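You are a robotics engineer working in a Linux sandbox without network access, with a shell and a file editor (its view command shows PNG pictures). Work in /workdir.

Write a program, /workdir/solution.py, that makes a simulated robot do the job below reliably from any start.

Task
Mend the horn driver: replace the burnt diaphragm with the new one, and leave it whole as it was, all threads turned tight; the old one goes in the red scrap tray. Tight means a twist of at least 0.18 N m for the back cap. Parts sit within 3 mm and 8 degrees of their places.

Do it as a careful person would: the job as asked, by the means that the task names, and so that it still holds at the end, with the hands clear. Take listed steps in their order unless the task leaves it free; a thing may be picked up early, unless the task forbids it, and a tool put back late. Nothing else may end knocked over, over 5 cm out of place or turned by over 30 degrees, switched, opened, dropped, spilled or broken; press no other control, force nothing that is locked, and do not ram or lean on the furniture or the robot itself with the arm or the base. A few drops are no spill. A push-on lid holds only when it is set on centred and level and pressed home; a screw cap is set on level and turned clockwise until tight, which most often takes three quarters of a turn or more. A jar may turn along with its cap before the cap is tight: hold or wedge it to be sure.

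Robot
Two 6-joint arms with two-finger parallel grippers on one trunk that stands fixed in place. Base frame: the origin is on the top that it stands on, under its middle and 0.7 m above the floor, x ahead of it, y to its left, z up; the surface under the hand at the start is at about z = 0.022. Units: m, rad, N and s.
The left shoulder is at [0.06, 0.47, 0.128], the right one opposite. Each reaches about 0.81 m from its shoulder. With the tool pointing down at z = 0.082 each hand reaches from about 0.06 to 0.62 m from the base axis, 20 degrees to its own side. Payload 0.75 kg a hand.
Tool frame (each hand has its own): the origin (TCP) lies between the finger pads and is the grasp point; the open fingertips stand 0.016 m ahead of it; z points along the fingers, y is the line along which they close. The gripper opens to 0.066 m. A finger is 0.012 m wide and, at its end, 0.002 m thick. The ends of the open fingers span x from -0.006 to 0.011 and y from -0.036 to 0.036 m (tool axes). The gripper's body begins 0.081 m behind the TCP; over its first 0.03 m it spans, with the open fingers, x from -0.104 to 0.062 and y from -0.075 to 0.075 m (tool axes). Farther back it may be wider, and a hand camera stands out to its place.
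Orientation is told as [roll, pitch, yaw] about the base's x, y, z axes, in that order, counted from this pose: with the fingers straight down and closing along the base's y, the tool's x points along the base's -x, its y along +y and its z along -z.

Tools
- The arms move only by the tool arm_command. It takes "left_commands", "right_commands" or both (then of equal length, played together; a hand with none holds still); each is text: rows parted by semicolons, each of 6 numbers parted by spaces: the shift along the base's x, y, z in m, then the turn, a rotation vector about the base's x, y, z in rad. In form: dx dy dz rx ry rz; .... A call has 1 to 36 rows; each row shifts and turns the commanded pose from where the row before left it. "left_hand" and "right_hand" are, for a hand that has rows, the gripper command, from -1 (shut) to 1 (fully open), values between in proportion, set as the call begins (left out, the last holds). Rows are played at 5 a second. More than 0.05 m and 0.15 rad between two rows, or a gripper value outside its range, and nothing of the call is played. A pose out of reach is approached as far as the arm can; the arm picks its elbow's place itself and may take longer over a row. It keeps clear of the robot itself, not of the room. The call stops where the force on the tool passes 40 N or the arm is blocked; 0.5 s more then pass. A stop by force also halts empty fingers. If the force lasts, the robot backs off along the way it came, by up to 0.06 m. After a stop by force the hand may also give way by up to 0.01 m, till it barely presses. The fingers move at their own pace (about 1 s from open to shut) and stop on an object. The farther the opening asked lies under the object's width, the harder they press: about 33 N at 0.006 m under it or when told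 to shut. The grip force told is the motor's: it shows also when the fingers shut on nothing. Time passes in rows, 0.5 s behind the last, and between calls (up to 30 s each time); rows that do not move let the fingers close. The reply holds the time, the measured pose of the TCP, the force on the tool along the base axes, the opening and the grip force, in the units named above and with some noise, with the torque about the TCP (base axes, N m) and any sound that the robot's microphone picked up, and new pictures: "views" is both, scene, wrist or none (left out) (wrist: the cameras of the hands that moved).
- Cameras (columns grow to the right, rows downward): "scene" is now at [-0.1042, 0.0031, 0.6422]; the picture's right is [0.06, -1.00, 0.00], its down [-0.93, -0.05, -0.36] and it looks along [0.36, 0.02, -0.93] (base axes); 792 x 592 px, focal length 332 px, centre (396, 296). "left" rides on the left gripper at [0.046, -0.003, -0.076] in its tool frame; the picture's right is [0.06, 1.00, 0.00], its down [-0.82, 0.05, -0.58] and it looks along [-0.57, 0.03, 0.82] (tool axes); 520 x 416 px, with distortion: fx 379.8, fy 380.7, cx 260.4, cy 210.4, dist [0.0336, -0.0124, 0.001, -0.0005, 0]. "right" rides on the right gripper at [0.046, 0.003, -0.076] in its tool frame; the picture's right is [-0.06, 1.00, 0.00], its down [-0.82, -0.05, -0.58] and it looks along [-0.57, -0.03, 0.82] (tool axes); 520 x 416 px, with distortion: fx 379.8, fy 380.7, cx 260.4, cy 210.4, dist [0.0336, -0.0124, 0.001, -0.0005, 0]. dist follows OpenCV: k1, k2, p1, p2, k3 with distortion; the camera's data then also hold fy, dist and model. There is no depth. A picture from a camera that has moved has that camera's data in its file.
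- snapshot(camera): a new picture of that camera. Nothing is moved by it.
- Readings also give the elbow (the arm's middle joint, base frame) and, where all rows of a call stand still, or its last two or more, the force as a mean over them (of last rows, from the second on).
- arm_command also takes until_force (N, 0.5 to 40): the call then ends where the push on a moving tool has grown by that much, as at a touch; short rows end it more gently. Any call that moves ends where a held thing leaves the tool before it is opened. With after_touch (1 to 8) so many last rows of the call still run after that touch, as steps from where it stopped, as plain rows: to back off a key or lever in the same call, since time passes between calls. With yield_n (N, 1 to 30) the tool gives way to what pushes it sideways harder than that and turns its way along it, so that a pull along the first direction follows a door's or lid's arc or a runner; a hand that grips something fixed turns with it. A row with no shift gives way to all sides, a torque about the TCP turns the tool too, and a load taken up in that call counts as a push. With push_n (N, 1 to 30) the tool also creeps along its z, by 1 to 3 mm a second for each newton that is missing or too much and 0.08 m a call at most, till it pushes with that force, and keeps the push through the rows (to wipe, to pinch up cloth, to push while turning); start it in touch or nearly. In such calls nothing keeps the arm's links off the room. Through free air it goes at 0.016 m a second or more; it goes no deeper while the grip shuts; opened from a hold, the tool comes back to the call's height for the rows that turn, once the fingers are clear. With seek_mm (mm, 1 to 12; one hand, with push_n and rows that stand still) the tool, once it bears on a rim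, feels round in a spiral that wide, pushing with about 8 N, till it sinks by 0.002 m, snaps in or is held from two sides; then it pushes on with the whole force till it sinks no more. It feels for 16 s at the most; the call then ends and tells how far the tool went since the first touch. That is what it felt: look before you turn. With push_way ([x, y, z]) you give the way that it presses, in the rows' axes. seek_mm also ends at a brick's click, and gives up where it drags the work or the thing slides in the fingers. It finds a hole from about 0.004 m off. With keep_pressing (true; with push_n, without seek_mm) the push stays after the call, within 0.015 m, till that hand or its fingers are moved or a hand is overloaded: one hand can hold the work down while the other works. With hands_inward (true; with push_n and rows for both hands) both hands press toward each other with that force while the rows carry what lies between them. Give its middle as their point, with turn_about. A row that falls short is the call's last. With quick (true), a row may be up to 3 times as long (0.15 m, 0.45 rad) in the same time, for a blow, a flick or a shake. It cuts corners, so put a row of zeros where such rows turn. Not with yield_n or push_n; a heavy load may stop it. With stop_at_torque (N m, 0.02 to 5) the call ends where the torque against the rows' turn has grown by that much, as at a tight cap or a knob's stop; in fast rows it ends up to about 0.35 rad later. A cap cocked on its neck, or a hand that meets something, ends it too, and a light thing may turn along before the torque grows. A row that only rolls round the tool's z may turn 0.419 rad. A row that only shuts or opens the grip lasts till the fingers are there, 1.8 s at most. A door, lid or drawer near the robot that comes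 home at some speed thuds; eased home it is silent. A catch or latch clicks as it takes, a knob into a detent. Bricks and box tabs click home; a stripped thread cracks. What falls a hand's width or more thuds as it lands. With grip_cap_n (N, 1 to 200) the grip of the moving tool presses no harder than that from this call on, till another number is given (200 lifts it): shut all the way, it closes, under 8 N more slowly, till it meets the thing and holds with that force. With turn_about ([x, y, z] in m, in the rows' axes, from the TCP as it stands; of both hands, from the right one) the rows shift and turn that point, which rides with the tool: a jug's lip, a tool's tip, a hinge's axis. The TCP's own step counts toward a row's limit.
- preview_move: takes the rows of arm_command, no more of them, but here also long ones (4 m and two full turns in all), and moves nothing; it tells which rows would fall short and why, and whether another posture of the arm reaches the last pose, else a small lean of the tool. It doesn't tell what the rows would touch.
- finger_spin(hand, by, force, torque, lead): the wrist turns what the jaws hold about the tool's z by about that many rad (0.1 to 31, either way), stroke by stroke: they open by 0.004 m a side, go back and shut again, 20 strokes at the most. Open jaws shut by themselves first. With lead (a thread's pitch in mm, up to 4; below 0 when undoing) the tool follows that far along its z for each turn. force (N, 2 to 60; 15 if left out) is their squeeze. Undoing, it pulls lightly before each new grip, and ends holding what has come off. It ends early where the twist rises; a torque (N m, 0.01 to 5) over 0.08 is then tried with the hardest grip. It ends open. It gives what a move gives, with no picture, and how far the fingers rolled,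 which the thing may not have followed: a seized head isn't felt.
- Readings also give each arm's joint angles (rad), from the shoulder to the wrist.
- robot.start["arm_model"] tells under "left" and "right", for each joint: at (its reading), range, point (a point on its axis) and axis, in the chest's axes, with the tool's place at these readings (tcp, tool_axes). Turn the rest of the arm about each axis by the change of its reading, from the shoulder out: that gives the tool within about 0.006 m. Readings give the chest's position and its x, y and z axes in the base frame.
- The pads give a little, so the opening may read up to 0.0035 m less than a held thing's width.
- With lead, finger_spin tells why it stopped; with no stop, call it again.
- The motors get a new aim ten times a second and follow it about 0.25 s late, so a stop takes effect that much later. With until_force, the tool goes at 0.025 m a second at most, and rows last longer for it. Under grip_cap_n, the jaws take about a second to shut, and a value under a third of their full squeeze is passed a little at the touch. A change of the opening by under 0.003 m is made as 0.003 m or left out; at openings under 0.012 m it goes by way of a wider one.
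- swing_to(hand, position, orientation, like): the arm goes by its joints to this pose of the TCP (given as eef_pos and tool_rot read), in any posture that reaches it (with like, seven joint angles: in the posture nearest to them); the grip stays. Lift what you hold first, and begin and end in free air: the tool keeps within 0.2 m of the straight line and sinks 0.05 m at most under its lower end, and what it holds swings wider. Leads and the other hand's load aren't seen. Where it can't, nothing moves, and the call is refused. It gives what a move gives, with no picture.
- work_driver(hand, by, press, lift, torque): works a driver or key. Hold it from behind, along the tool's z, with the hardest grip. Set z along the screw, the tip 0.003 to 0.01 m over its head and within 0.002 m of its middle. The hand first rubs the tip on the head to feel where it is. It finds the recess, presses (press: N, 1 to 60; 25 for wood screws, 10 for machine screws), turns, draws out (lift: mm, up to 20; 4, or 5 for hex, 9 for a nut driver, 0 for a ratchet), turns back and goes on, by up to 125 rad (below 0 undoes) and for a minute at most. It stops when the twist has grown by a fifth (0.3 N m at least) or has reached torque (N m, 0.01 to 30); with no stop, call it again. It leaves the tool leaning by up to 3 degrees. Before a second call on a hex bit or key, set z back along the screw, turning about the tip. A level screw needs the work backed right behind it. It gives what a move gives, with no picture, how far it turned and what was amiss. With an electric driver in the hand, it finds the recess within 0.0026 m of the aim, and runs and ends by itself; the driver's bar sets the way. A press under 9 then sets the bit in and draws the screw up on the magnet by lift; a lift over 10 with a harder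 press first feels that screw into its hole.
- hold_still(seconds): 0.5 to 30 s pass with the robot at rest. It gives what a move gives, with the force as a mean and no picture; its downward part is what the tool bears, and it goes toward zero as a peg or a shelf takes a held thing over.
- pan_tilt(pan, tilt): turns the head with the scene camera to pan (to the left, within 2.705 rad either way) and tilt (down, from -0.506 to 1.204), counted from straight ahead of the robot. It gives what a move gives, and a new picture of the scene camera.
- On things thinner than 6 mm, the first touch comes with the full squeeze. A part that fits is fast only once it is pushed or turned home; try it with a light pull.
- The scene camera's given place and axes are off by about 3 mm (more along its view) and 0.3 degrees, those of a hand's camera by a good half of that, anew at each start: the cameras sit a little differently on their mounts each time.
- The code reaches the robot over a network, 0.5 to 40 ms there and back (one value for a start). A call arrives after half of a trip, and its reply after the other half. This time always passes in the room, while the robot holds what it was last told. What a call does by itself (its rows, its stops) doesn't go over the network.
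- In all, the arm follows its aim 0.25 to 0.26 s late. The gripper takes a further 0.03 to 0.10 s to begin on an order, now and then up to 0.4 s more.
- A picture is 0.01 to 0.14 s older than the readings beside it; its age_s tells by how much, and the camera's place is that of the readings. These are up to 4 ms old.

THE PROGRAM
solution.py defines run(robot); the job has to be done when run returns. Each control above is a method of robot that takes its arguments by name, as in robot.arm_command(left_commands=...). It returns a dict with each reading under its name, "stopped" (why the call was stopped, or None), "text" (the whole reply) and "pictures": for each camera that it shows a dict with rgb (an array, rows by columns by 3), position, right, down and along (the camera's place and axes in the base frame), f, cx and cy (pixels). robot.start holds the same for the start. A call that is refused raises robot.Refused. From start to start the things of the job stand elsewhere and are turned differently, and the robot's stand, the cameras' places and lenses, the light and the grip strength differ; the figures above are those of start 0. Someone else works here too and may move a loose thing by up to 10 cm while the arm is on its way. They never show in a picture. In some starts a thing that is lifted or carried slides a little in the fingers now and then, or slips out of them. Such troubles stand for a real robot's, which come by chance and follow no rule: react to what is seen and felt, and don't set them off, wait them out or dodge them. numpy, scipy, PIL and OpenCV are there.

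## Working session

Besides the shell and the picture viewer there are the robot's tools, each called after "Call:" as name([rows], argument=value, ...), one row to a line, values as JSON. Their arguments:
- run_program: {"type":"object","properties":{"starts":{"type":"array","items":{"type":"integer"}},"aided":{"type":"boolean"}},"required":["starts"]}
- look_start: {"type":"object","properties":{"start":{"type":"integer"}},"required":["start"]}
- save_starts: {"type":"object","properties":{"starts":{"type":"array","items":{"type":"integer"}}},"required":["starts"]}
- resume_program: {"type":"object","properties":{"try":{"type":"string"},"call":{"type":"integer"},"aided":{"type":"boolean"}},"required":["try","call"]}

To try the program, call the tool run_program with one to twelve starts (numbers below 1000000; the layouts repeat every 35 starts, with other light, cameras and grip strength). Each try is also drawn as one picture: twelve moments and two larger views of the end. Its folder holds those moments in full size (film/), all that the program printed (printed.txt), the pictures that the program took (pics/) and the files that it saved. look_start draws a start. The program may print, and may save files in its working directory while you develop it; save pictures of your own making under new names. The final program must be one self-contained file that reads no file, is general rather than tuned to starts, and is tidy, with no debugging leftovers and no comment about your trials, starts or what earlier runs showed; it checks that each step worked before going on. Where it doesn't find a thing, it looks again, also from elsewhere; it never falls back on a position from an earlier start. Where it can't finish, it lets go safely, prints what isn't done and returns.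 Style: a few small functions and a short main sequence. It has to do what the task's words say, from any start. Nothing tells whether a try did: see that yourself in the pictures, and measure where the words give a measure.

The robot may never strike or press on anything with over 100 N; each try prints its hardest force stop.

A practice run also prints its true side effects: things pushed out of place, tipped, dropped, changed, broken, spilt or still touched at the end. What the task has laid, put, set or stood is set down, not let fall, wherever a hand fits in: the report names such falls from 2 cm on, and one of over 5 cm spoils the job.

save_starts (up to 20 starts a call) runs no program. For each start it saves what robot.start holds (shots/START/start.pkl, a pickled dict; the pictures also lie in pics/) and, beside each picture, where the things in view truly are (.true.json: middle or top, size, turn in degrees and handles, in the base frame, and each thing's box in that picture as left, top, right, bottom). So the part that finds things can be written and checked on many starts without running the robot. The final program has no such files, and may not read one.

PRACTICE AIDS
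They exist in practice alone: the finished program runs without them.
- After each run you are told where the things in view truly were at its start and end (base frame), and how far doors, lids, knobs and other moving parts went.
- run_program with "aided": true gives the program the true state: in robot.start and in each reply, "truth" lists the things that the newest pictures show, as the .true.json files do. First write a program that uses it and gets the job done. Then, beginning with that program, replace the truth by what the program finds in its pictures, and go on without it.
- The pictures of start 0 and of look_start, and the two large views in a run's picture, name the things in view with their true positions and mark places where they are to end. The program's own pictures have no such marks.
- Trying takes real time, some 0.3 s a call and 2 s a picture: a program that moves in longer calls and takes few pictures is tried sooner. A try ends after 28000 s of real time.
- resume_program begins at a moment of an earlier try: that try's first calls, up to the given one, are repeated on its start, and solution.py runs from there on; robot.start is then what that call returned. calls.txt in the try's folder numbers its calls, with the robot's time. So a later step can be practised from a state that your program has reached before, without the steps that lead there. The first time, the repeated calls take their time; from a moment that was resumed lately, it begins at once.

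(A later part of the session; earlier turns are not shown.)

```bash
cd /workdir; ls; ls src dev runs; wc -l src/*.py; cat src/1_vision.py
```

```text
dev
pics
runs
shots
solution.py
src
start0
dev:
base0.py
build.sh
c1.py
exp1.py
exp2.py
exp3.py
f.sh
f1.py
g1.py
g2.py
geo.py
h1.py
j1.py
j2.py
j3.py
lib.py
m0.png
m1.png
m1.py
m2.png
mont.py
mounts.pkl
plot.py
q1.py
q10.py
q2.py
q3.py
q4.py
q5.py
q6.py
q7.py
q8.py
q9.py
replay.py
s1.py
s2.py
s3.py
s4.py
show.sh
src_016
src_017
sub.py
t1.py
t2.py
t3.py
vis.py
z.png
z2.png

runs:
003_start0
004_start0
005_start0
006_start0
007_start0
008_start0
009_start1
009_start3
009_start4
009_start8
010_start1
010_start3
010_start4
010_start8
011_start1
011_start3
012_start1
012_start8
013_start0
013_start3
013_start8
014_start0
014_start3
014_start8
015_start0
015_start3
015_start8
016_start0
016_start1
016_start10
016_start11
016_start2
016_start4
016_start5
016_start6
016_start7
016_start9
017_start12
017_start13
017_start14
017_start15
017_start16
017_start17
017_start18
017_start19
017_start20
017_start4
017_start6
017_start7
018_start13
018_start15
018_start21
018_start22
018_start23
018_start24
018_start6
018_start7

src:
1_vision.py
2_things.py
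3_arm.py
4_scene.py
5_job.py
9_debug.py
  225 src/1_vision.py
  144 src/2_things.py
  165 src/3_arm.py
   64 src/4_scene.py
  446 src/5_job.py
   76 src/9_debug.py
 1120 total
"""Replace a horn driver's diaphragm: cap off, clamp ring off, swap, ring on, cap tight."""
from copy import copy
from dataclasses import dataclass, replace
from itertools import product
from typing import Callable

import cv2
import numpy as np
from numpy.linalg import inv, norm
from scipy.ndimage import distance_transform_edt, gaussian_filter, map_coordinates
from scipy.spatial import ConvexHull
from scipy.spatial.transform import Rotation

GREY, BLUE, RED, STRIPE, ANY = range(5)


class Trouble(Exception):
    """A step did not work."""


# ---------------------------------------------------------------- poses (4 x 4 matrices)

def frame(place=(0, 0, 0), turn=(0, 0, 0)):
    pose = np.eye(4)
    pose[:3, :3], pose[:3, 3] = Rotation.from_rotvec(turn).as_matrix(), place
    return pose


def upright(x=0.0, y=0.0, z=0.0, yaw=0.0):
    return frame((x, y, z), (0, 0, yaw))


def placed(pose, place):
    pose = pose.copy()
    pose[:3, 3] = place
    return pose


def carried(pose, points):
    return np.asarray(points)[..., :3] @ pose[:3, :3].T + pose[:3, 3]


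def gap(goal, pose):
    """Shift and turn that lead from pose to goal."""
    return np.r_[goal[:3, 3] - pose[:3, 3], Rotation.from_matrix(goal[:3, :3] @ pose[:3, :3].T).as_rotvec()]


def yaw_of(pose):
    return np.arctan2(-pose[0, 1], pose[1, 1])


def lean_of(pose):
    """The turn by which a pose's z leans away from the vertical."""
    return np.cross((0, 0, 1), pose[:3, 2])


def wrapped(angle, period=2 * np.pi):
    return (angle + period / 2) % period - period / 2


DOWN = frame(turn=(0, np.pi, 0))


# ---------------------------------------------------------------- pictures

class View:
    """A picture with its camera; `pose` is where the camera is."""

    def __init__(self, picture):
        self.pose = np.eye(4)
        self.pose[:3, :3] = Rotation.from_matrix(np.array([picture[k] for k in ("right", "down", "along")]).T).as_matrix()
        self.pose[:3, 3] = picture["position"]
        self.focal = np.array([picture["f"], picture.get("fy", picture["f"])])
        self.centre = np.array([picture["cx"], picture["cy"]])
        self.distortion = picture.get("dist", [0] * 5)
        self.rgb = picture["rgb"] / np.percentile(picture["rgb"], 70)
        self.colours = red, green, blue = [gaussian_filter(self.rgb[..., k], 0.7) for k in range(3)]
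        grey = (red + green + blue) / 3
        self.layers = grey, 2 * (blue - red), 2 * (red - green)
        self.hidden = np.zeros(grey.shape, np.uint8)

    def pixels(self, points):
        local = carried(inv(self.pose), points)
        x, y = np.moveaxis(local[..., :2] / np.maximum(local[..., 2:], 0.005), -1, 0)
        k1, k2, p1, p2, _ = self.distortion
        r = np.minimum(x * x + y * y, 2)
        scale = 1 + r * (k1 + r * k2)
        bent = x * scale + 2 * p1 * x * y + p2 * (r + 2 * x * x), y * scale + p1 * (r + 2 * y * y) + 2 * p2 * x * y
        return np.stack(bent, -1) * self.focal + self.centre

    def without(self, *bodies):
        """The same view with these convex bodies masked out."""
        view = copy(self)
        view.hidden = self.hidden.copy()
        for points in bodies:
            hull = cv2.convexHull(np.round(self.pixels(points)).astype(np.int32))
            cv2.fillConvexPoly(view.hidden, hull, 1)
            cv2.polylines(view.hidden, [hull], True, 1, 5)
        return view


def sample(image, pixels, outside=np.nan):
    return map_coordinates(image, [pixels[..., 1], pixels[..., 0]], order=1, cval=outside)


# An edge model has one row per point: place, direction, colour layer. The layer is higher to the left.

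def circle(radius, z, layer=GREY, sign=1, at=(0, 0), n=60):
    a = np.linspace(0, 2 * np.pi, n, endpoint=False)
    return np.c_[at[0] + radius * np.cos(a), at[1] + radius * np.sin(a), np.full(n, z),
                 -sign * np.sin(a), sign * np.cos(a), np.zeros(n), np.full(n, layer)]


def path(corners, layer=GREY, n=16):
    corners = np.array(corners, float)
    return np.vstack([np.c_[a + np.linspace(0.1, 0.9, n)[:, None] * (b - a), np.tile((b - a) / norm(b - a), (n, 1)),
                            np.full(n, layer)] for a, b in zip(corners, corners[1:])])


def box(x0, x1, y0, y1, z, layer, n):
    return path([(x1, y0, z), (x1, y1, z), (x0, y1, z), (x0, y0, z), (x1, y0, z)], layer, n)


def cylinder(radius, low, high):
    return np.vstack([circle(radius, low), circle(radius, high)])


def outline(radius, low, high, eye, layer, sign):
    """A cylinder's silhouette: the foot on the side of the eye, the top on the other."""
    edges = circle(radius, high, layer, sign)
    edges[edges[:, :2] @ eye[:2] > radius ** 2, 2] = low
    return edges


def far_rim(radius, z, eye, layer, sign):
    """That part of a cylinder's top rim below which the wall is out of sight."""
    edges = circle(radius, z, layer, sign, n=80)
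    return edges[edges[:, :2] @ eye[:2] < radius ** 2]


def silhouette(body, eye, layer, sign, n=90):
    """Outline of a convex body, given as points, seen from above."""
    corners = body[ConvexHull((body - eye)[:, :2] / (eye - body)[:, 2:]).vertices]
    corners = np.vstack([corners, corners[:1]])
    way = np.r_[0, np.cumsum(norm(np.diff(corners, axis=0), axis=1))]
    points = np.transpose([np.interp(np.linspace(0, way[-1], n + 1), way, column) for column in corners.T])
    steps = np.diff(points, axis=0)
    return np.c_[points[1:] - steps / 2, sign * steps / norm(steps, axis=1, keepdims=True), np.full(n, layer)]


def edge_pixels(view, edges, pose):
    at = view.pixels(carried(pose, edges))
    along = view.pixels(carried(pose, edges[:, :3] + 1e-4 * edges[:, 3:6])) - at
    return at, along[:, ::-1] * [1, -1] / norm(along, axis=1, keepdims=True)


def contrast(view, edges, at, normal, spread):
    """Step in brightness across each edge at several trial pixels; NaN where it can't be seen."""
    steps = np.zeros(at.shape[:-1])
    for layer in np.unique(edges[:, 6]).astype(int):
        k = edges[:, 6] == layer
        here, across = at[k], spread * normal[k, None]
        if layer == ANY:
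            steps[k] = norm([sample(c, here + across) - sample(c, here - across) for c in view.colours], axis=0) / 2
        elif layer == STRIPE:
            beside = [sample(view.layers[GREY], here + side * across) for side in (-2.5, 2.5)]
            steps[k] = sample(view.layers[GREY], here) - np.maximum(*beside)
        else:
            steps[k] = sample(view.layers[layer], here + across) - sample(view.layers[layer], here - across)
    return np.where(sample(view.hidden, at, 1) > 0, np.nan, steps)


def best_of(view, edges, pose, trials, spread):
    """Index of the trial (a copy of the edges' points, moved) that matches the picture best."""
    normal = edge_pixels(view, edges, pose)[1]
    steps = contrast(view, edges, view.pixels(carried(pose, trials)), normal, spread)
    return np.nan_to_num(np.clip(steps, -0.3, 0.3)).mean(0).argmax()


def slid_to_match(view, edges, pose, reach):
    """Coarse search in the thing's own plane."""
    step = 2.5 * norm(carried(pose, edges).mean(0) - view.pose[:3, 3]) / view.focal[0]
    row = np.arange(-reach, reach + step, step)
    shifts = np.stack(np.meshgrid(row, row, [0]), -1).reshape(-1, 3)
    return pose @ frame(shifts[best_of(view, edges, pose, edges[:, None, :3] + shifts, 2.5)])


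def spun_to_match(view, edges, pose, period):
    """Coarse search round the thing's own axis."""
    def score(trial):
        at, normal = edge_pixels(view, edges, trial)
        return np.nan_to_num(np.clip(contrast(view, edges, at[:, None], normal, 2), -0.4, 0.4)).sum()
    return max((pose @ upright(yaw=a) for a in np.arange(-period / 2, period / 2, 0.05)), key=score)


def fit(view, edges, pose, slack, reaches=(8, 5, 3, 2)):
    """Pose that lays the edges on the picture, and the share of them that match.

    slack: expected error of the pose given, as shift and turn in the thing's own axes.
    """
    slack, middle = np.array(slack, float), frame((0, 0, edges[:, 2].mean()))
    pivot, back = pose @ middle, inv(middle)

    def posed(x):
        return pivot @ frame(x[:3] * slack[:3], x[3:] * slack[3:]) @ back

    x = np.zeros(6)
    for reach in reaches:
        at, normal = edge_pixels(view, edges, posed(x))
        offsets = np.arange(-reach, reach + 0.1, 0.25)
        steps = contrast(view, edges, at[:, None] + normal[:, None] * offsets[:, None], normal, 1.0)
        seen = ~np.isnan(steps).any(1)
        peak = np.nan_to_num(steps).argmax(1)
        good = seen & (steps.max(1) > 0.05) & (peak > 0) & (peak < len(offsets) - 1)
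        found = (at + normal * offsets[peak, None])[good]

        def misses(x):
            return ((view.pixels(carried(posed(x), edges[good])) - found) * normal[good]).sum(1)

        for _ in range(4):
            miss = misses(x)
            slopes = np.transpose([(misses(x + step) - miss) * 100 for step in np.eye(6) / 100])
            weighted = slopes.T / (1 + (miss / (0.3 * reach)) ** 2)
            x = x - np.linalg.solve(weighted @ slopes + np.eye(6), weighted @ miss + x)
    return posed(x), np.sum(abs(misses(x)) < 1.0) / max(seen.sum(), 0.25 * len(edges))
```

```bash
cd /workdir; cat src/2_things.py src/3_arm.py
```

```text
# ---------------------------------------------------------------- the things
# Origins lie in the middle of the underside; red marks and the thick pin lie toward -y.

PIN_OFFSET, PIN_TOP = 0.0185, 0.071
RED_DOT = circle(0.004, 0.0438, RED, at=(0, -0.0368), n=12)
TRAY_RIM, TRAY_FLOOR = box(-0.055, 0.055, -0.055, 0.055, 0.025, RED, 24), 0.004


def driver_edges(eye):
    plate = box(-0.05, 0.05, -0.065, 0.065, 0.0129, BLUE, 30)
    outward = plate[:, [4, 3]] * [1, -1]
    plate[((eye[:2] - plate[:, :2]) * outward).sum(1) > 0, 2] = 0.0009
    return np.vstack([plate, circle(0.0426, 0.0438, n=100), RED_DOT,
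                      *(circle(0.0045, 0.0178, at=(0, y), n=12) for y in (-0.0542, 0.0542))])


def finger_edges(width):
    """Outline of both finger tips, in the tool's frame."""
    tip = np.array([(0.0124, 0.0096, -0.003), (0.008, 0.003, 0.0164), (0.008, 0, 0.0164),
                    (-0.0017, 0, 0.0164), (-0.0052, 0.0002, -0.003)]) + (0, width / 2, 0)
    edges = np.vstack([path(tip[:2]), path(tip[2:])])
    return np.vstack([edges * [1, -1, 1, 1, -1, 1, 1], edges * [1, 1, 1, -1, -1, -1, 1]])


def finger_hulls(width):
    hull = np.array([(0.009, 0, 0.017), (-0.002, 0, 0.017), (0.009, 0.003, 0.017), (-0.015, 0, -0.052),
                     (-0.015, 0.05, -0.052), (0.024, 0.026, -0.052)]) + (0, width / 2, 0)
    return hull, hull * [1, -1, 1]


def cap_edges(eye):
    return np.vstack([circle(0.012, 0.045, STRIPE), outline(0.03, 0, 0.031, eye, GREY, -1)])


def ring_edges(eye):
    return np.vstack([far_rim(0.0235, 0.009, eye, ANY, 1), circle(0.0145, 0.009, ANY)])


def new_edges(eye):
    return np.vstack([far_rim(0.0235, 0.01, eye, BLUE, 1), circle(0.0138, 0.01, BLUE, -1)])


def burnt_edges(eye):
    return np.vstack([far_rim(0.0235, 0.01, eye, ANY, 1), circle(0.0138, 0.01, GREY, -1)])


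def holes(thick, thin, z):
    return np.vstack([circle(thick, z, ANY, at=(0, -PIN_OFFSET), n=14), circle(thin, z, ANY, at=(0, PIN_OFFSET), n=14)])


RING_MARKS = holes(0.0026, 0.0026, 0.009)
DIAPHRAGM_MARKS = np.vstack([holes(0.0026, 0.0018, 0.01),
                             *(box(x - 0.003, x + 0.003, -0.0232, -0.0154, 0.01, RED, 4) for x in (-0.0085, 0.0085))])


@dataclass(eq=False)
class Part:
    name: str
    radius: float
    height: float
    seat: float             # height of its underside when it is set on the driver
    width: float            # where it is gripped
    grip: tuple             # the TCP in its frame: to the side of the camera's opposite, and up
    edges: Callable         # round edges, as seen from a point
    marks: np.ndarray       # edges that show how it is turned
    period: float           # turn after which it looks the same
    blueness: int           # whether it is more or less blue than the bench
    tilt: float = 0         # how far it lies tipped over, toward its x


CAP = Part("back cap", 0.03, 0.045, 0.051, 0.041, (0, 0.051), cap_edges, np.zeros((0, 7)), 0, 1)
RING = Part("clamp ring", 0.0235, 0.009, 0.064, 0.046, (0.0025, 0.018), ring_edges, RING_MARKS, np.pi, -1)
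BURNT = Part("burnt diaphragm", 0.0235, 0.01, 0.054, 0.046, (0.0025, 0.018), burnt_edges, DIAPHRAGM_MARKS, 2 * np.pi, 1)
NEW = Part("new diaphragm", 0.0235, 0.01, 0.054, 0.046, (0.0025, 0.018), new_edges, DIAPHRAGM_MARKS, 2 * np.pi, 1)


def cap_body(tilt):
    """Points on the hull of the cap when it is tipped over, about the middle of its wall."""
    hull = np.vstack([cylinder(0.03, 0, 0.031), circle(0.0205, 0.045)])
    return carried(frame(turn=(0, tilt, 0)) @ upright(z=-0.0155), hull)


def cap_middle(tilt):
    return -cap_body(tilt)[:, 2].min()


def tumbled_cap(tilt):
    """The cap lying tipped over, as a part of its own that is gripped across its wall."""
    body = cap_body(tilt) + (0, 0, cap_middle(tilt))
    mouth = [circle(0.0277, 0.045, GREY, -1)] * (tilt == np.pi)
    return replace(CAP, width=0.06, grip=(0, cap_middle(tilt) + 0.008), tilt=tilt,
                   edges=lambda eye: np.vstack([silhouette(body, eye, BLUE, 1), *mouth]))


TUMBLED = {CAP: [tumbled_cap(tilt) for tilt in (np.pi, 2.17, np.pi / 2)]}


def eye_in(view, pose):
    return (inv(pose) @ view.pose)[:3, 3]


def fit_part(view, part, pose, reach, tilt=0.02, depth=0.004):
    """Pose of a part that lies within reach of the pose given, and how well it matches."""
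    pose = slid_to_match(view, part.edges(eye_in(view, pose)), pose, reach)
    edges = part.edges(eye_in(view, pose))
    pose, match = fit(view, edges, pose, [0.005, 0.005, depth, tilt, tilt, 0.2 * (0 < part.tilt < np.pi)])
    if not part.period:
        return pose, match
    pose = spun_to_match(view, part.marks, pose, part.period)
    edges = np.vstack([part.edges(eye_in(view, pose)), part.marks])
    return fit(view, edges, pose, [0.005, 0.005, depth, tilt, tilt, 0.1], (6, 4, 3, 2))


def fits_askew(view, part, pose, reach):
    """Poses that match a part which may have come to rest higher, or leaning; level ones first."""
    for z, lean in product((0, 0.01), ((0, 0, 0), (0.25, 0, 0), (-0.25, 0, 0), (0, 0.25, 0), (0, -0.25, 0))):
        seen, match = fit_part(view, part, pose @ frame((0, 0, z), lean), reach, 0.08, 0.01)
        if match > 0.65:
            yield seen


def fits_tumbled(view, part, place, reach):
    """Ways of lying tipped over, with their poses, that match a part; the best first."""
    fits = []
    for lying in TUMBLED.get(part, []):
        for yaw in np.arange(12 if lying.tilt < np.pi else 1) * np.pi / 6:
            pose = fit_part(view, lying, place @ upright(yaw=yaw), reach, 0.01)[0]
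            fits.append((lying, *fit_part(view, lying, pose, 0.002, 0.01)))
    return [(lying, pose) for lying, pose, match in sorted(fits, key=lambda fit: -fit[2]) if match > 0.7]


def fit_driver(view, pose, reach, top, tilt):
    """top: radius and height of what stands on the driver's neck."""
    edges = driver_edges(eye_in(view, pose))
    pose = slid_to_match(view, edges, pose, reach)
    view = view.without(carried(pose, cylinder(top[0], 0.045, top[1])))
    return fit(view, edges, pose, [0.02, 0.02, 0.01, tilt, tilt, 0.1], (12, 8, 5, 3, 2))


def fit_tray(view, pose):
    pose = slid_to_match(view, TRAY_RIM, pose, 0.02)
    return fit(view, TRAY_RIM, pose, [0.01, 0.01, 0.005, 0.02, 0.02, 0.1], (12, 8, 5, 3, 2))


# ---------------------------------------------------------------- the arms

JOINTS = [0, 1, 3, 4, 5, 6]
FRICTION = np.array([2, 16, 6, 1.5, 3, 1]) / 1000           # how far each joint trails its aim, rad
SCATTER = np.array([0.3, 1.2, 0.7, 0.6, 0.6, 0.15]) / 1000  # error that moving a sticky joint brings, m
WEIGHTS = np.array([1, 1, 0.7, 0.06, 0.06, 0.03])           # what errors of shift and turn count for
OPEN, GRIP = 0.066, 0.03
STILL = np.zeros(6)


def split(twist, pace):
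    count = int(min(32, 1 + max(norm(twist[:3]) / pace, norm(twist[3:]) / 0.13)))
    return [twist / count] * count


class Arm:
    """One arm. `reading` is the tool's pose by the motors, `pose` the same as corrected by its camera."""

    def __init__(self, robot, side):
        self.robot, self.side = robot, side
        self.model = robot.start["arm_model"][side]
        self.shoulder, self.outward = np.array(self.model["point"][0][:2]), 1 if side == "left" else -1
        self.axis, self.bearing = DOWN[:3, 2], 0
        self.offset, self.skew = np.zeros(3), np.eye(4)
        self.mount, self.mount_match = np.zeros(3), 0
        self.read(robot.start)

    def read(self, reply):
        turn = Rotation.from_euler("xyz", reply[self.side + "_tool_rot"]).as_rotvec()
        self.reading = frame(reply[self.side + "_eef_pos"], turn) @ DOWN
        self.angles = np.array(reply[self.side + "_joint angles"])
        self.width = reply[self.side + "_gripper_width"]
        self.load = -reply[self.side + "_contact_force"][2]
        self.torque = reply[self.side + "_moment"][2]

    @property
    def pose(self):
        return placed(self.skew @ self.reading, self.reading[:3, 3] + self.offset)

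    def correct(self, seen, true):
        """Learn the readings' error from a thing whose true pose is known."""
        pose = true @ inv(seen) @ self.pose
        self.offset, self.skew = pose[:3, 3] - self.reading[:3, 3], placed(pose @ inv(self.reading), 0)

    def twist_to(self, goal):
        return gap(placed(self.skew.T @ goal, goal[:3, 3] - self.offset), self.reading)

    def send(self, rows, opening=None, **options):
        if opening is not None:
            options[self.side + "_hand"] = 2 * opening / OPEN - 1
        options[self.side + "_commands"] = "; ".join(" ".join(f"{v:.5f}" for v in row) for row in rows)
        try:
            reply = self.robot.arm_command(**options)
        except self.robot.Refused as refusal:
            raise Trouble(refusal)
        self.read(reply)
        for row in rows:
            self.axis = Rotation.from_rotvec(row[3:]).apply(self.axis)
        if reply["stopped"]:
            self.axis, self.bearing = self.reading[:3, 2], 0
            if "stop_at_torque" not in options:
                raise Trouble(reply["stopped"])

    def jacobian(self):
        pose, axes, points = np.eye(4), [], []
        for j in JOINTS:
            axes.append(pose[:3, :3] @ self.model["axis"][j])
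            points.append(carried(pose, self.model["point"][j]))
            pose = frame(points[-1], axes[-1] * (self.angles[j] - self.model["at"][j])) @ frame(-points[-1]) @ pose
        return np.vstack([np.cross(axes, carried(pose, self.model["tcp"]) - points).T, np.transpose(axes)])

    def plan(self, goal):
        """Joint steps toward a pose, leaving out joints that would add more error than they take away."""
        effect, miss = WEIGHTS[:, None] * self.jacobian(), WEIGHTS * self.twist_to(goal)
        plans = [np.linalg.lstsq(effect * used, miss, rcond=None)[0] * used for used in product((0, 1), repeat=6)]
        return min(plans, key=lambda steps: norm(effect @ steps - miss) ** 2 + norm(SCATTER[steps != 0]) ** 2)

    def lead(self, steps):
        """How far the aim must run ahead before these joints follow."""
        return self.jacobian() @ (np.sign(steps) * FRICTION)

    def travel(self, goal):
        """A long straight move. Every move leaves the joints unstrained, so that they don't creep later."""
        turn = self.wrist(goal) - self.wrist(self.pose)
        if abs(turn) > 2:
            self.roll(turn)
        twist = self.twist_to(goal)
        self.send(split(twist, 0.025))
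        self.send([-self.jacobian() @ np.clip(np.linalg.solve(self.jacobian(), twist) / 2, -FRICTION, FRICTION)])

    def move(self, goal, pace=0.005):
        """A short straight move with the joints' friction taken up."""
        steps = self.plan(goal)
        self.send([self.lead(steps), *split(self.jacobian() @ steps, pace), STILL, -self.lead(steps)])

    def settle(self, goal, tries=6):
        """Move, and correct by the readings for as long as that helps."""
        for _ in range(tries):
            if self.plan(goal)[:5].any() or abs(self.twist_to(goal)[5]) > 0.01:
                self.move(goal)

    def roll(self, angle, rise=0.0, pace=0.4, **options):
        """Turn about the wrist's own axis, anticlockwise as seen from above."""
        count = int(abs(angle) / pace) + 1
        self.send([np.r_[-self.axis * rise, -self.axis * angle] / count] * count + [STILL], **options)

    def bear(self, depth):
        """Press down by aiming this far below where the tool rests, with the joints' friction taken up."""
        shift, self.bearing = np.array([0, 0, self.bearing - depth, 0, 0, 0]), depth
        self.send([shift + self.lead(np.linalg.solve(self.jacobian(), shift))])

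    def grip(self, opening):
        self.send([STILL] * 4, opening)

    def yaw(self):
        return yaw_of(self.pose)

    def easy_yaw(self, pose):
        """The yaw at which the wrist is in the middle of its range."""
        x, y = pose[:2, 3] - self.shoulder
        return np.arctan2(y, x)

    def wrist(self, pose):
        return wrapped(yaw_of(pose) - self.easy_yaw(pose))

    def work_yaw(self, pose, along=False):
        """A yaw that keeps the gripper's long side toward the robot; along: closing along the pose's y."""
        yaw = self.easy_yaw(pose) - self.outward
        return yaw + wrapped(yaw_of(pose) - yaw, np.pi) if along else yaw

    def lift(self, height):
        self.move(frame((0, 0, height)) @ self.pose)

    def go_over(self, goal, height):
        """Reach a pose from above, crossing the bench with the TCP at this height or higher."""
        height = max(height, goal[2, 3])
        if norm(gap(goal, self.pose)[:2]) > 0.02:
            if self.pose[2, 3] < height - 0.01:
                self.lift(height - self.pose[2, 3])
            self.travel(placed(goal, (*goal[:2, 3], height)))
        if norm(gap(goal, self.pose)[:3]) > 0.04:
            self.travel(frame((0, 0, 0.01)) @ goal)
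        self.settle(goal, 3)

    def park(self):
        """Up and to the side, out of the head's view of the bench."""
        goal = upright(0.17, 0.26 * self.outward, 0.26, -self.outward * np.pi / 2) @ DOWN
        if norm(gap(goal, self.pose)[:3]) > 0.03:
            clear = 0.26 if self.pose[0, 3] > 0.28 else 0.15
            if self.pose[2, 3] < clear - 0.01:
                self.lift(clear - self.pose[2, 3])
            self.travel(goal)

    def look(self):
        """A wrist picture with the fingers masked; their outline tells how the camera sits on its mount."""
        view = View(self.robot.snapshot(camera=self.side)["pictures"][self.side])
        if self.mount_match < 0.9 and self.width > OPEN - 0.001:
            edges = finger_edges(self.width)
            seen, match = fit(view, edges, slid_to_match(view, edges, self.reading, 0.007), [0.004] * 3 + [0] * 3, (10, 6, 3, 2))
            if match > self.mount_match:
                self.mount, self.mount_match = (inv(seen) @ self.reading)[:3, 3], match
        view.pose = self.pose @ frame(self.mount) @ inv(self.reading) @ view.pose
        return view.without(*(carried(self.pose, hull) for hull in finger_hulls(self.width)))
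```

```bash
cd /workdir; cat src/4_scene.py src/5_job.py
```

```text
# ---------------------------------------------------------------- the bench as the head sees it

CELL = 0.002
BENCH = np.stack(np.meshgrid(np.arange(-0.03, 0.33, CELL), np.arange(-0.36, 0.36, CELL), indexing="ij"), -1)
PATCH = np.stack(np.meshgrid(*[np.arange(-50, 51) * CELL] * 2, indexing="ij"), -1)


def plan_of(view, image, z):
    """A picture layer redrawn as a plan of the bench at one height."""
    return sample(image, view.pixels(np.dstack([BENCH, np.full(BENCH.shape[:2], z)])), 0)


def rim_score(plan, distance):
    """How far the plan is higher inside a shape than outside, along most of its rim."""
    bearing = np.arctan2(PATCH[..., 1], PATCH[..., 0])
    scores = []
    for sector in np.arange(8) * np.pi / 4:
        rim = (abs(wrapped(bearing - sector)) < np.pi / 8) & (abs(distance) < 0.008) & (abs(distance) > 0.001)
        inner, outer = rim & (distance < 0), rim & (distance > 0)
        scores.append(cv2.filter2D(plan, -1, inner / inner.sum() - outer / outer.sum()))
    return np.sort(scores, axis=0)[:6].mean(0)


def find_box(view, layer, half, z):
    """Pose on the bench of the best rectangle of this colour and size."""
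    plan, trials = plan_of(view, view.layers[layer], z), []
    for yaw in np.arange(-np.pi / 2, np.pi / 2, 0.15):
        score = rim_score(plan, (abs(PATCH @ upright(yaw=yaw)[:2, :2]) - half).max(-1))
        trials.append((score.max(), *BENCH.reshape(-1, 2)[score.argmax()], yaw))
    _, x, y, yaw = max(trials)
    return upright(x, y, 0, yaw)


def find_driver(view):
    """Pose of the driver and how well it matches; the red dot tells which way round it stands."""
    plate = find_box(view, BLUE, (0.05, 0.065), 0.0129)
    pose = max(plate, plate @ upright(yaw=np.pi), key=lambda way: sample(view.layers[RED], view.pixels(carried(way, RED_DOT)), 0).max())
    return fit(view, driver_edges(eye_in(view, pose)), pose, [0.005, 0.005, 0, 0, 0, 0.1], (3, 2))


def distance_from(pose):
    return norm(BENCH - pose[:2, 3], axis=-1)


def likely_places(view, part, near, taken):
    """Where a loose part may lie, the likeliest first. taken: poses of other things."""
    score = rim_score(part.blueness * plan_of(view, view.layers[BLUE], part.height / 2), norm(PATCH, axis=-1) - part.radius)
    score *= np.exp(-(distance_from(near) / 0.3) ** 2) * (distance_from(upright()) > 0.07)
    for pose in taken:
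        score[distance_from(pose) < 0.045] = 0
    for _ in range(4):
        pose = upright(*BENCH.reshape(-1, 2)[score.argmax()])
        yield pose
        score[distance_from(pose) < 0.03] = 0


def bare_wood(view):
    """Plan of where the bench top shows its own colour."""
    colour = np.dstack([plan_of(view, gaussian_filter(view.rgb[..., k], 1.5), 0) for k in range(3)]) + 1e-3
    tint = colour / colour.sum(-1, keepdims=True)
    other = norm(tint - np.median(tint, axis=(0, 1)), axis=-1) > 0.022
    return cv2.morphologyEx(other.astype(np.uint8), cv2.MORPH_OPEN, np.ones((7, 7))) == 0


# ---------------------------------------------------------------- the job

LEAD = 0.002 / (2 * np.pi)      # the cap's thread, m per rad
STROKE = 5.2                    # what the wrist turns in one grip, rad
CAP_HOME = 0.045                # height of the cap's rim when it is screwed down
TIGHT = 0.25                    # twist from which on the cap counts as tight, N m
HEAD_POSES = (0.0, 1.2), (0.2, 1.1), (-0.2, 1.1)
TRIES = 5


def grip_pose(part, pose, yaw, above=0.0):
    """Where the tool takes a part; it leans along only if the part clearly leans."""
    side, height = part.grip
    lean = lean_of(pose) * (norm(lean_of(pose)) > 0.08)
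    return frame(pose[:3, 3], lean) @ upright(yaw=yaw) @ frame((side, 0, height + above)) @ DOWN


class Job:
    def __init__(self, robot):
        self.robot = robot
        self.left, self.right = Arm(robot, "left"), Arm(robot, "right")
        self.arm = self.right               # the arm at work; the other one is parked
        self.overview = self.wood = self.driver = self.tray = None
        self.stack = {BURNT, RING, CAP}     # parts that sit on the driver
        self.screwed = True                 # whether the cap is on its thread
        self.lying = {}                     # poses of the loose parts, by name
        self.part = self.held = None        # the part in hand and its pose in the tool's frame

    # -- what is where

    def seat_of(self, part):
        return self.driver @ upright(z=part.seat)

    def pose_of(self, part):
        return self.seat_of(part) if part in self.stack else self.lying[part.name]

    def others(self, part):
        return [pose for name, pose in self.lying.items() if name != part.name]

    def in_hand(self):
        return self.arm.pose @ self.held

    def over_neck(self, pose):
        return norm(gap(pose, self.driver)[:2]) < 0.03

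    def forget(self, part):
        self.stack.discard(part)
        self.lying.pop(part.name, None)

    def note(self, part, pose):
        """Record a part as seen: on its seat, or loose."""
        miss = gap(pose, self.seat_of(part))
        turned = part.period and abs(wrapped(yaw_of(pose) - yaw_of(self.driver), part.period)) > 0.15
        self.forget(part)
        if norm(miss[:2]) < 0.002 and miss[2] < 0.0025 and norm(lean_of(pose)) < 0.06 and not turned:
            self.stack.add(part)
        else:
            self.lying[part.name] = pose

    def gripping(self, part):
        return abs(self.arm.width - part.width) < 0.004

    def free_spot(self):
        """A roomy place on the bench, beyond the driver if there is one."""
        free = self.wood & (distance_from(self.tray) > 0.065)
        for pose in self.lying.values():
            free &= distance_from(pose) > CAP.radius
        room = np.minimum(distance_transform_edt(np.pad(free, 1))[1:-1, 1:-1] * CELL, 0.058)
        wish = upright(self.driver[0, 3] + 0.1, -0.09 if self.arm is self.right else 0)
        return np.r_[BENCH.reshape(-1, 2)[(room - 0.1 * distance_from(wish)).argmax()], 0]

    # -- looking

    def survey(self):
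        """Clear the head's view and find the driver and the scrap tray."""
        self.left.park()
        self.right.park()
        for pan, tilt in HEAD_POSES:
            self.overview = View(self.robot.pan_tilt(pan=pan, tilt=tilt)["pictures"]["scene"])
            driver, match = find_driver(self.overview)
            log('scene driver', ps(driver), match)
            if match > 0.5:
                if self.driver is None:
                    self.wood = bare_wood(self.overview)
                    self.lying[NEW.name] = next(likely_places(self.overview, NEW, driver, [driver]))
                self.driver, self.tray = driver, find_box(self.overview, RED, (0.055, 0.055), 0.025)
                return
        raise Trouble("the driver is nowhere to be seen")

    def use(self, arm):
        (self.right if arm is self.left else self.left).park()
        self.arm = arm
        return arm

    def arm_for(self, pose):
        return self.use(self.right if norm(pose[:2, 3] - self.right.shoulder) < 0.55 else self.left)

    def past_hand(self, view):
        """The view with the part in hand masked out."""
        if not self.part:
            return view
        height = 0.031 if self.part is CAP else self.part.height
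        return view.without(carried(self.in_hand(), cylinder(self.part.radius + 0.001, 0, height)))

    def see_driver(self, first=False):
        """Take a wrist picture and correct the arm's readings by the driver in it."""
        view = self.arm.look()
        top = (0.031, 0.082) if CAP in self.stack else (0.025, 0.054 + 0.01 * len(self.stack))
        seen, match = fit_driver(self.past_hand(view), self.driver, 0.025 if first else 0.005, top, 0.1 if first else 0.003)
        if match < 0.5:
            raise Trouble("the driver is not where it was")
        self.arm.correct(seen, self.driver)
        view.pose = self.driver @ inv(seen) @ view.pose
        return view

    def over_driver(self):
        self.arm.go_over(upright(*self.driver[:2, 3], 0.165, self.arm.easy_yaw(self.driver)) @ DOWN, 0.16)
        return self.see_driver(first=True)

    def see(self, view, part, pose, reach=0.004, **slack):
        pose, match = fit_part(view, part, pose, reach, **slack)
        if match < 0.55:
            raise Trouble(f"the {part.name} is not where it should be")
        return pose

    def check_hold(self, view):
        """Learn how the part sits in the fingers now."""
        if not self.gripping(self.part):
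            raise Trouble(f"the {self.part.name} has slipped out")
        pose, match = fit_part(view, self.part, self.in_hand(), 0.006, tilt=0.04)
        if match < 0.65:
            pose = next(fits_askew(view, self.part, self.in_hand(), 0.008), pose if match > 0.55 else None)
        if pose is None:
            raise Trouble(f"the {self.part.name} sits badly in the fingers")
        self.held = inv(self.arm.pose) @ pose

    def sightings(self, part, place):
        """Look down on a place from the wrist; gives the ways and poses in which the part may lie there."""
        arm = self.arm_for(place)
        if self.over_neck(place):
            view, guess = self.over_driver(), self.seat_of(part)
        else:
            x, y = gap(place, self.driver)[:2]
            guess = upright(*place[:2, 3], 0.002, np.arctan2(y, x))
            arm.go_over(upright(*place[:2, 3], 0.15, arm.work_yaw(place)) @ frame((-0.04, 0, 0)) @ DOWN, 0.16)
            view = arm.look()
        for pose in fits_askew(view, part, guess, 0.035):
            yield part, pose
        yield from fits_tumbled(view, part, guess, 0.035)

    def find(self, part):
        """Look for a part where it was last, then wherever the head sees its like; tells how it lies."""
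        last, others = self.pose_of(part), self.others(part)
        for place in (last, *likely_places(self.overview, part, last, [self.driver, *others]), self.driver):
            for found, pose in self.sightings(part, place):
                buried = self.over_neck(pose) and pose[2, 3] < part.seat - part.height / 3
                if not buried and all(norm(gap(pose, other)[:2]) > 0.02 for other in others):
                    self.forget(part)
                    self.note(found, pose)
                    return found
        raise Trouble(f"the {part.name} is nowhere to be seen")

    # -- taking and setting down

    def reach_for(self, part):
        """Bring the open fingers round a part by sight; tells the part's pose."""
        pose = self.pose_of(part)
        arm, on_driver = self.arm_for(pose), self.over_neck(pose)
        for above in (0.06, 0.02, 0):
            goal, first = grip_pose(part, pose, arm.work_yaw(pose, part is not CAP), above), above > 0.03
            arm.go_over(goal, 0.15) if above else arm.settle(goal)
            view = self.see_driver(first) if on_driver else arm.look()
            if part in self.stack:
                self.see(view, part, pose)
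            else:
                pose = self.lying[part.name] = self.see(view, part, pose, 0.025 if first else 0.004, depth=0.01, tilt=0.04)
        arm.settle(grip_pose(part, pose, arm.work_yaw(pose, part is not CAP)))
        return pose

    def take(self, part, pose):
        self.arm.grip(GRIP)
        if not self.gripping(part):
            raise Trouble(f"missed the {part.name}")
        self.forget(part)
        self.part, self.held = part, inv(self.arm.pose) @ pose

    def pick(self, part):
        """Grip a part and lift it clear; on the driver, a light pull first tells whether it is free."""
        if part is CAP and self.screwed:
            self.unscrew()
        pose = self.reach_for(part)
        self.take(part, pose)
        for height in (0.008, PIN_TOP + 0.007 - pose[2, 3]) if self.over_neck(pose) else (0.03,):
            self.arm.lift(height)
            if self.arm.load > 10:
                self.screwed = part is CAP and self.over_neck(pose)
                self.let_go(pose)
                raise Trouble(f"the {part.name} is stuck")
        self.check_hold(self.arm.look())

    def carry(self, place):
        """Bring the part in hand, level, to just above a place; a tumbled one is laid along the bench."""
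        turn = np.pi / 2 if self.part.tilt else self.arm.work_yaw(frame(place)) + yaw_of(self.in_hand()) - self.arm.yaw()
        goal = upright(*(place + (0, 0, 0.03)), turn) @ inv(self.held)
        self.arm.go_over(goal, PIN_TOP + 0.018 + goal[2, 3] - place[2] - 0.03)

    def lower(self, pose, pace=0.005):
        self.arm.move(frame((0, 0, -0.001)) @ pose @ inv(self.held), pace)

    def let_go(self, pose):
        """Lower the part in hand to this pose, open and rise."""
        self.lower(pose)
        self.arm.grip(min(self.part.width + 0.014, OPEN))
        self.lying[self.part.name], self.part = pose, None
        self.arm.lift(0.035)
        self.arm.grip(OPEN)

    def set_down(self, part, place):
        self.let_go(upright(*place, yaw_of(self.in_hand())))
        self.lying[part.name] = self.see(self.arm.look(), part, self.lying[part.name], 0.01, depth=0.01, tilt=0.04)

    def set_aside(self, part):
        self.pick(part)
        spot = self.free_spot()
        self.carry(spot)
        self.check_hold(self.arm.look())
        self.set_down(part, spot)

    def scrap(self, part):
        self.pick(part)
        self.carry(carried(self.tray, (0, 0, TRAY_FLOOR)))
        view = self.arm.look()
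        self.check_hold(view)
        tray, match = fit_tray(self.past_hand(view), self.tray)
        log('   TRAY', match, mm(gap(tray, self.tray)))
        if match < 0.7:
            raise Trouble("the scrap tray is not where it was")
        self.set_down(part, carried(tray, (0, 0, TRAY_FLOOR)))

    # -- putting together

    def line_up(self, target):
        """Hold the part just above the pins, straight over its seat."""
        hover = placed(target, (*target[:2, 3], PIN_TOP + 0.006))
        for _ in range(5):
            self.arm.settle(hover @ inv(self.held))
            self.check_hold(self.see_driver())
            miss = gap(hover, self.in_hand())
            log('   LINEUP', mm(miss))
            if norm(miss[:2]) < 0.0008 and abs(miss[5]) < 0.02:
                return

    def slide_on(self, target):
        """Lower the part onto its seat; tells whether it got past the tips of the pins."""
        for _ in range(2):
            self.lower(target, 0.003)
            self.check_hold(self.see_driver())
            height = self.in_hand()[2, 3]
            log('   DOWN', mm(gap(target, self.in_hand())))
            if not target[2, 3] + 0.002 < height < PIN_TOP - 0.002:
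                break
        return height < PIN_TOP - 0.002

    def seat(self, part):
        self.pick(part)
        arm = self.arm
        turn = arm.work_yaw(self.driver) + yaw_of(self.in_hand()) - arm.yaw()
        if part.period:
            turn += wrapped(yaw_of(self.driver) - turn, part.period)
        target = upright(*self.driver[:2, 3], part.seat, turn)
        arm.go_over(upright(*self.driver[:2, 3], 0.1, turn) @ inv(self.held), 0.12)
        self.check_hold(self.see_driver(first=True))
        for _ in range(4):
            self.line_up(target)
            if self.slide_on(target):
                break
            arm.lift(0.012)
        else:
            raise Trouble(f"the {part.name} does not go on")
        self.part = None
        self.stack.add(part)
        arm.grip(OPEN)
        arm.lift(0.025)
        pose = self.see(self.see_driver(), part, target, tilt=0.05)
        log('   SEATED', mm(gap(target, pose)))
        self.note(part, pose)
        if part not in self.stack:
            raise Trouble(f"the {part.name} does not sit right")

    # -- the thread

    def cap_height(self, guess):
        return self.see(self.see_driver(), CAP, self.driver @ upright(z=guess))[2, 3]

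    def over_cap(self, wrist):
        """Bring the open fingers over the cap with the wrist wound up; tells the yaw and the height of the cap's rim."""
        arm = self.use(self.right)
        height = self.see(self.over_driver(), CAP, self.driver @ upright(z=(CAP_HOME + CAP.seat) / 2))[2, 3]
        arm.roll(wrist)
        yaw = arm.yaw()
        arm.settle(grip_pose(CAP, self.driver @ upright(z=height), yaw, 0.025), 3)
        return yaw, height

    def take_cap(self, yaw, height):
        """Grip the cap on the driver's axis; tells the height of its rim."""
        height = self.cap_height(height)
        self.arm.settle(grip_pose(CAP, self.driver @ upright(z=height), yaw))
        self.arm.grip(GRIP)
        if not self.gripping(CAP):
            raise Trouble("missed the back cap")
        log('   CAP', height)
        return height

    def unscrew(self):
        """Turn the cap, stroke by stroke, until its height tells that the thread has run out."""
        arm = self.use(self.right)
        yaw, height = self.over_cap(-STROKE / 2)
        for _ in range(8):
            height = self.take_cap(yaw, height)
            to_go = (CAP.seat - height) / LEAD
            arm.roll(np.clip(to_go + 2, 1, STROKE))
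            arm.grip(OPEN)
            if to_go < STROKE - 1:
                self.screwed = False
                return arm.lift(0.02)
            arm.roll(-STROKE)
        raise Trouble("the back cap does not come loose")

    def tighten_stroke(self, free):
        """One stroke, fast for the angle that is surely free and then feeling for the stop; tells whether it came."""
        arm = self.arm
        arm.bear(0.002)
        if free > 0.3:
            arm.roll(-free, -free * LEAD, stop_at_torque=0.3)
        for _ in range(70):
            if arm.torque > TIGHT or arm.wrist(arm.pose) < 0.15 - STROKE / 2:
                break
            arm.roll(-0.12 if arm.torque < TIGHT / 2 else -0.05)
        tight = arm.torque > TIGHT
        if tight and arm.torque < TIGHT + 0.15:
            arm.roll(-0.06)
        arm.bear(0)
        arm.grip(OPEN)
        return tight

    def screw_on(self, cap):
        if not self.screwed:
            self.seat(cap)
        yaw, height = self.over_cap(STROKE / 2)
        for _ in range(7):
            height = self.take_cap(yaw, height)
            self.screwed = height < CAP.seat - 0.001
            if self.tighten_stroke(min((height - CAP_HOME) / LEAD - 1.5, STROKE)):
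                if self.cap_height(height) < CAP_HOME + 0.0015:
                    return
                break
            self.arm.roll(STROKE / 2 - self.arm.wrist(self.arm.pose))
        self.set_aside(cap)
        raise Trouble("the back cap does not screw down")

    # -- when something goes wrong

    def turn_up(self, part):
        """A quarter turn of a tumbled part: it is taken with the tool leaning one way and set down leaning the other."""
        self.set_aside(part)
        if self.arm is self.left:
            self.set_aside(part)
        pose, arm = self.reach_for(part), self.arm

        def lean(pitch, tilt, above):
            middle = upright(*pose[:2, 3], pose[2, 3] + cap_middle(tilt) - cap_middle(part.tilt) + above, yaw_of(pose))
            return middle @ upright(z=cap_middle(part.tilt)) @ frame(turn=(0, pitch, 0)) @ upright(z=0.008) @ DOWN

        arm.travel(lean(0.7, part.tilt, 0.005))
        arm.settle(lean(0.7, part.tilt, 0))
        self.take(part, pose)
        arm.lift(0.02)
        turned = part.tilt - np.pi / 2
        arm.travel(lean(0.7 - np.pi / 2, turned, 0.02))
        arm.settle(lean(0.7 - np.pi / 2, turned, 0.005), 2)
        arm.move(lean(0.7 - np.pi / 2, turned, -0.001))
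        self.lying[part.name], self.part = pose, None
        arm.grip(OPEN)
        arm.travel(lean(0, turned, 0.015))
        arm.lift(0.05)

    def regain(self, part):
        """Find a part again after a mishap, and stand it up if it has tumbled."""
        self.arm_for(self.pose_of(part))
        self.over_driver()
        for _ in range(4):
            found = self.find(part)
            if found is part:
                return
            self.turn_up(found)
        raise Trouble(f"the {part.name} does not come upright")

    def free_hand(self):
        """Empty the hand: a part that is still in it is set down on the bench."""
        if self.part and self.gripping(self.part):
            spot = self.free_spot()
            self.carry(spot)
            self.let_go(upright(*spot, yaw_of(self.in_hand())))
        elif self.part:
            self.lying[self.part.name], self.part = self.in_hand(), None
        self.arm.grip(OPEN)

    def attempt(self, step, part):
        """Do a step; after a mishap, take stock and try again. Tells whether it was done."""
        for again in range(TRIES):
            try:
                if again or self.driver is None:
                    self.free_hand()
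                    self.survey()
                if again:
                    self.regain(part)
                step(part)
                return True
            except Trouble as trouble:
                print(f"{part.name}: {trouble}")
                log('!! TROUBLE', trouble)
        return False

    def clear_hands(self):
        for step in (self.free_hand, self.left.park, self.right.park):
            try:
                step()
            except Trouble as trouble:
                print(f"While clearing the hands: {trouble}")


def run(robot):
    job = Job(robot)
    steps = [("take the back cap off", job.set_aside, CAP),
             ("take the clamp ring off", job.set_aside, RING),
             ("put the burnt diaphragm in the scrap tray", job.scrap, BURNT),
             ("fit the new diaphragm", job.seat, NEW),
             ("put the clamp ring back", job.seat, RING),
             ("screw the back cap on tight", job.screw_on, CAP)]
    while steps and job.attempt(*steps[0][1:]):
        print("Done:", steps.pop(0)[0])
    job.clear_hands()
    for name, _, _ in steps:
        print("Not done:", name)
```

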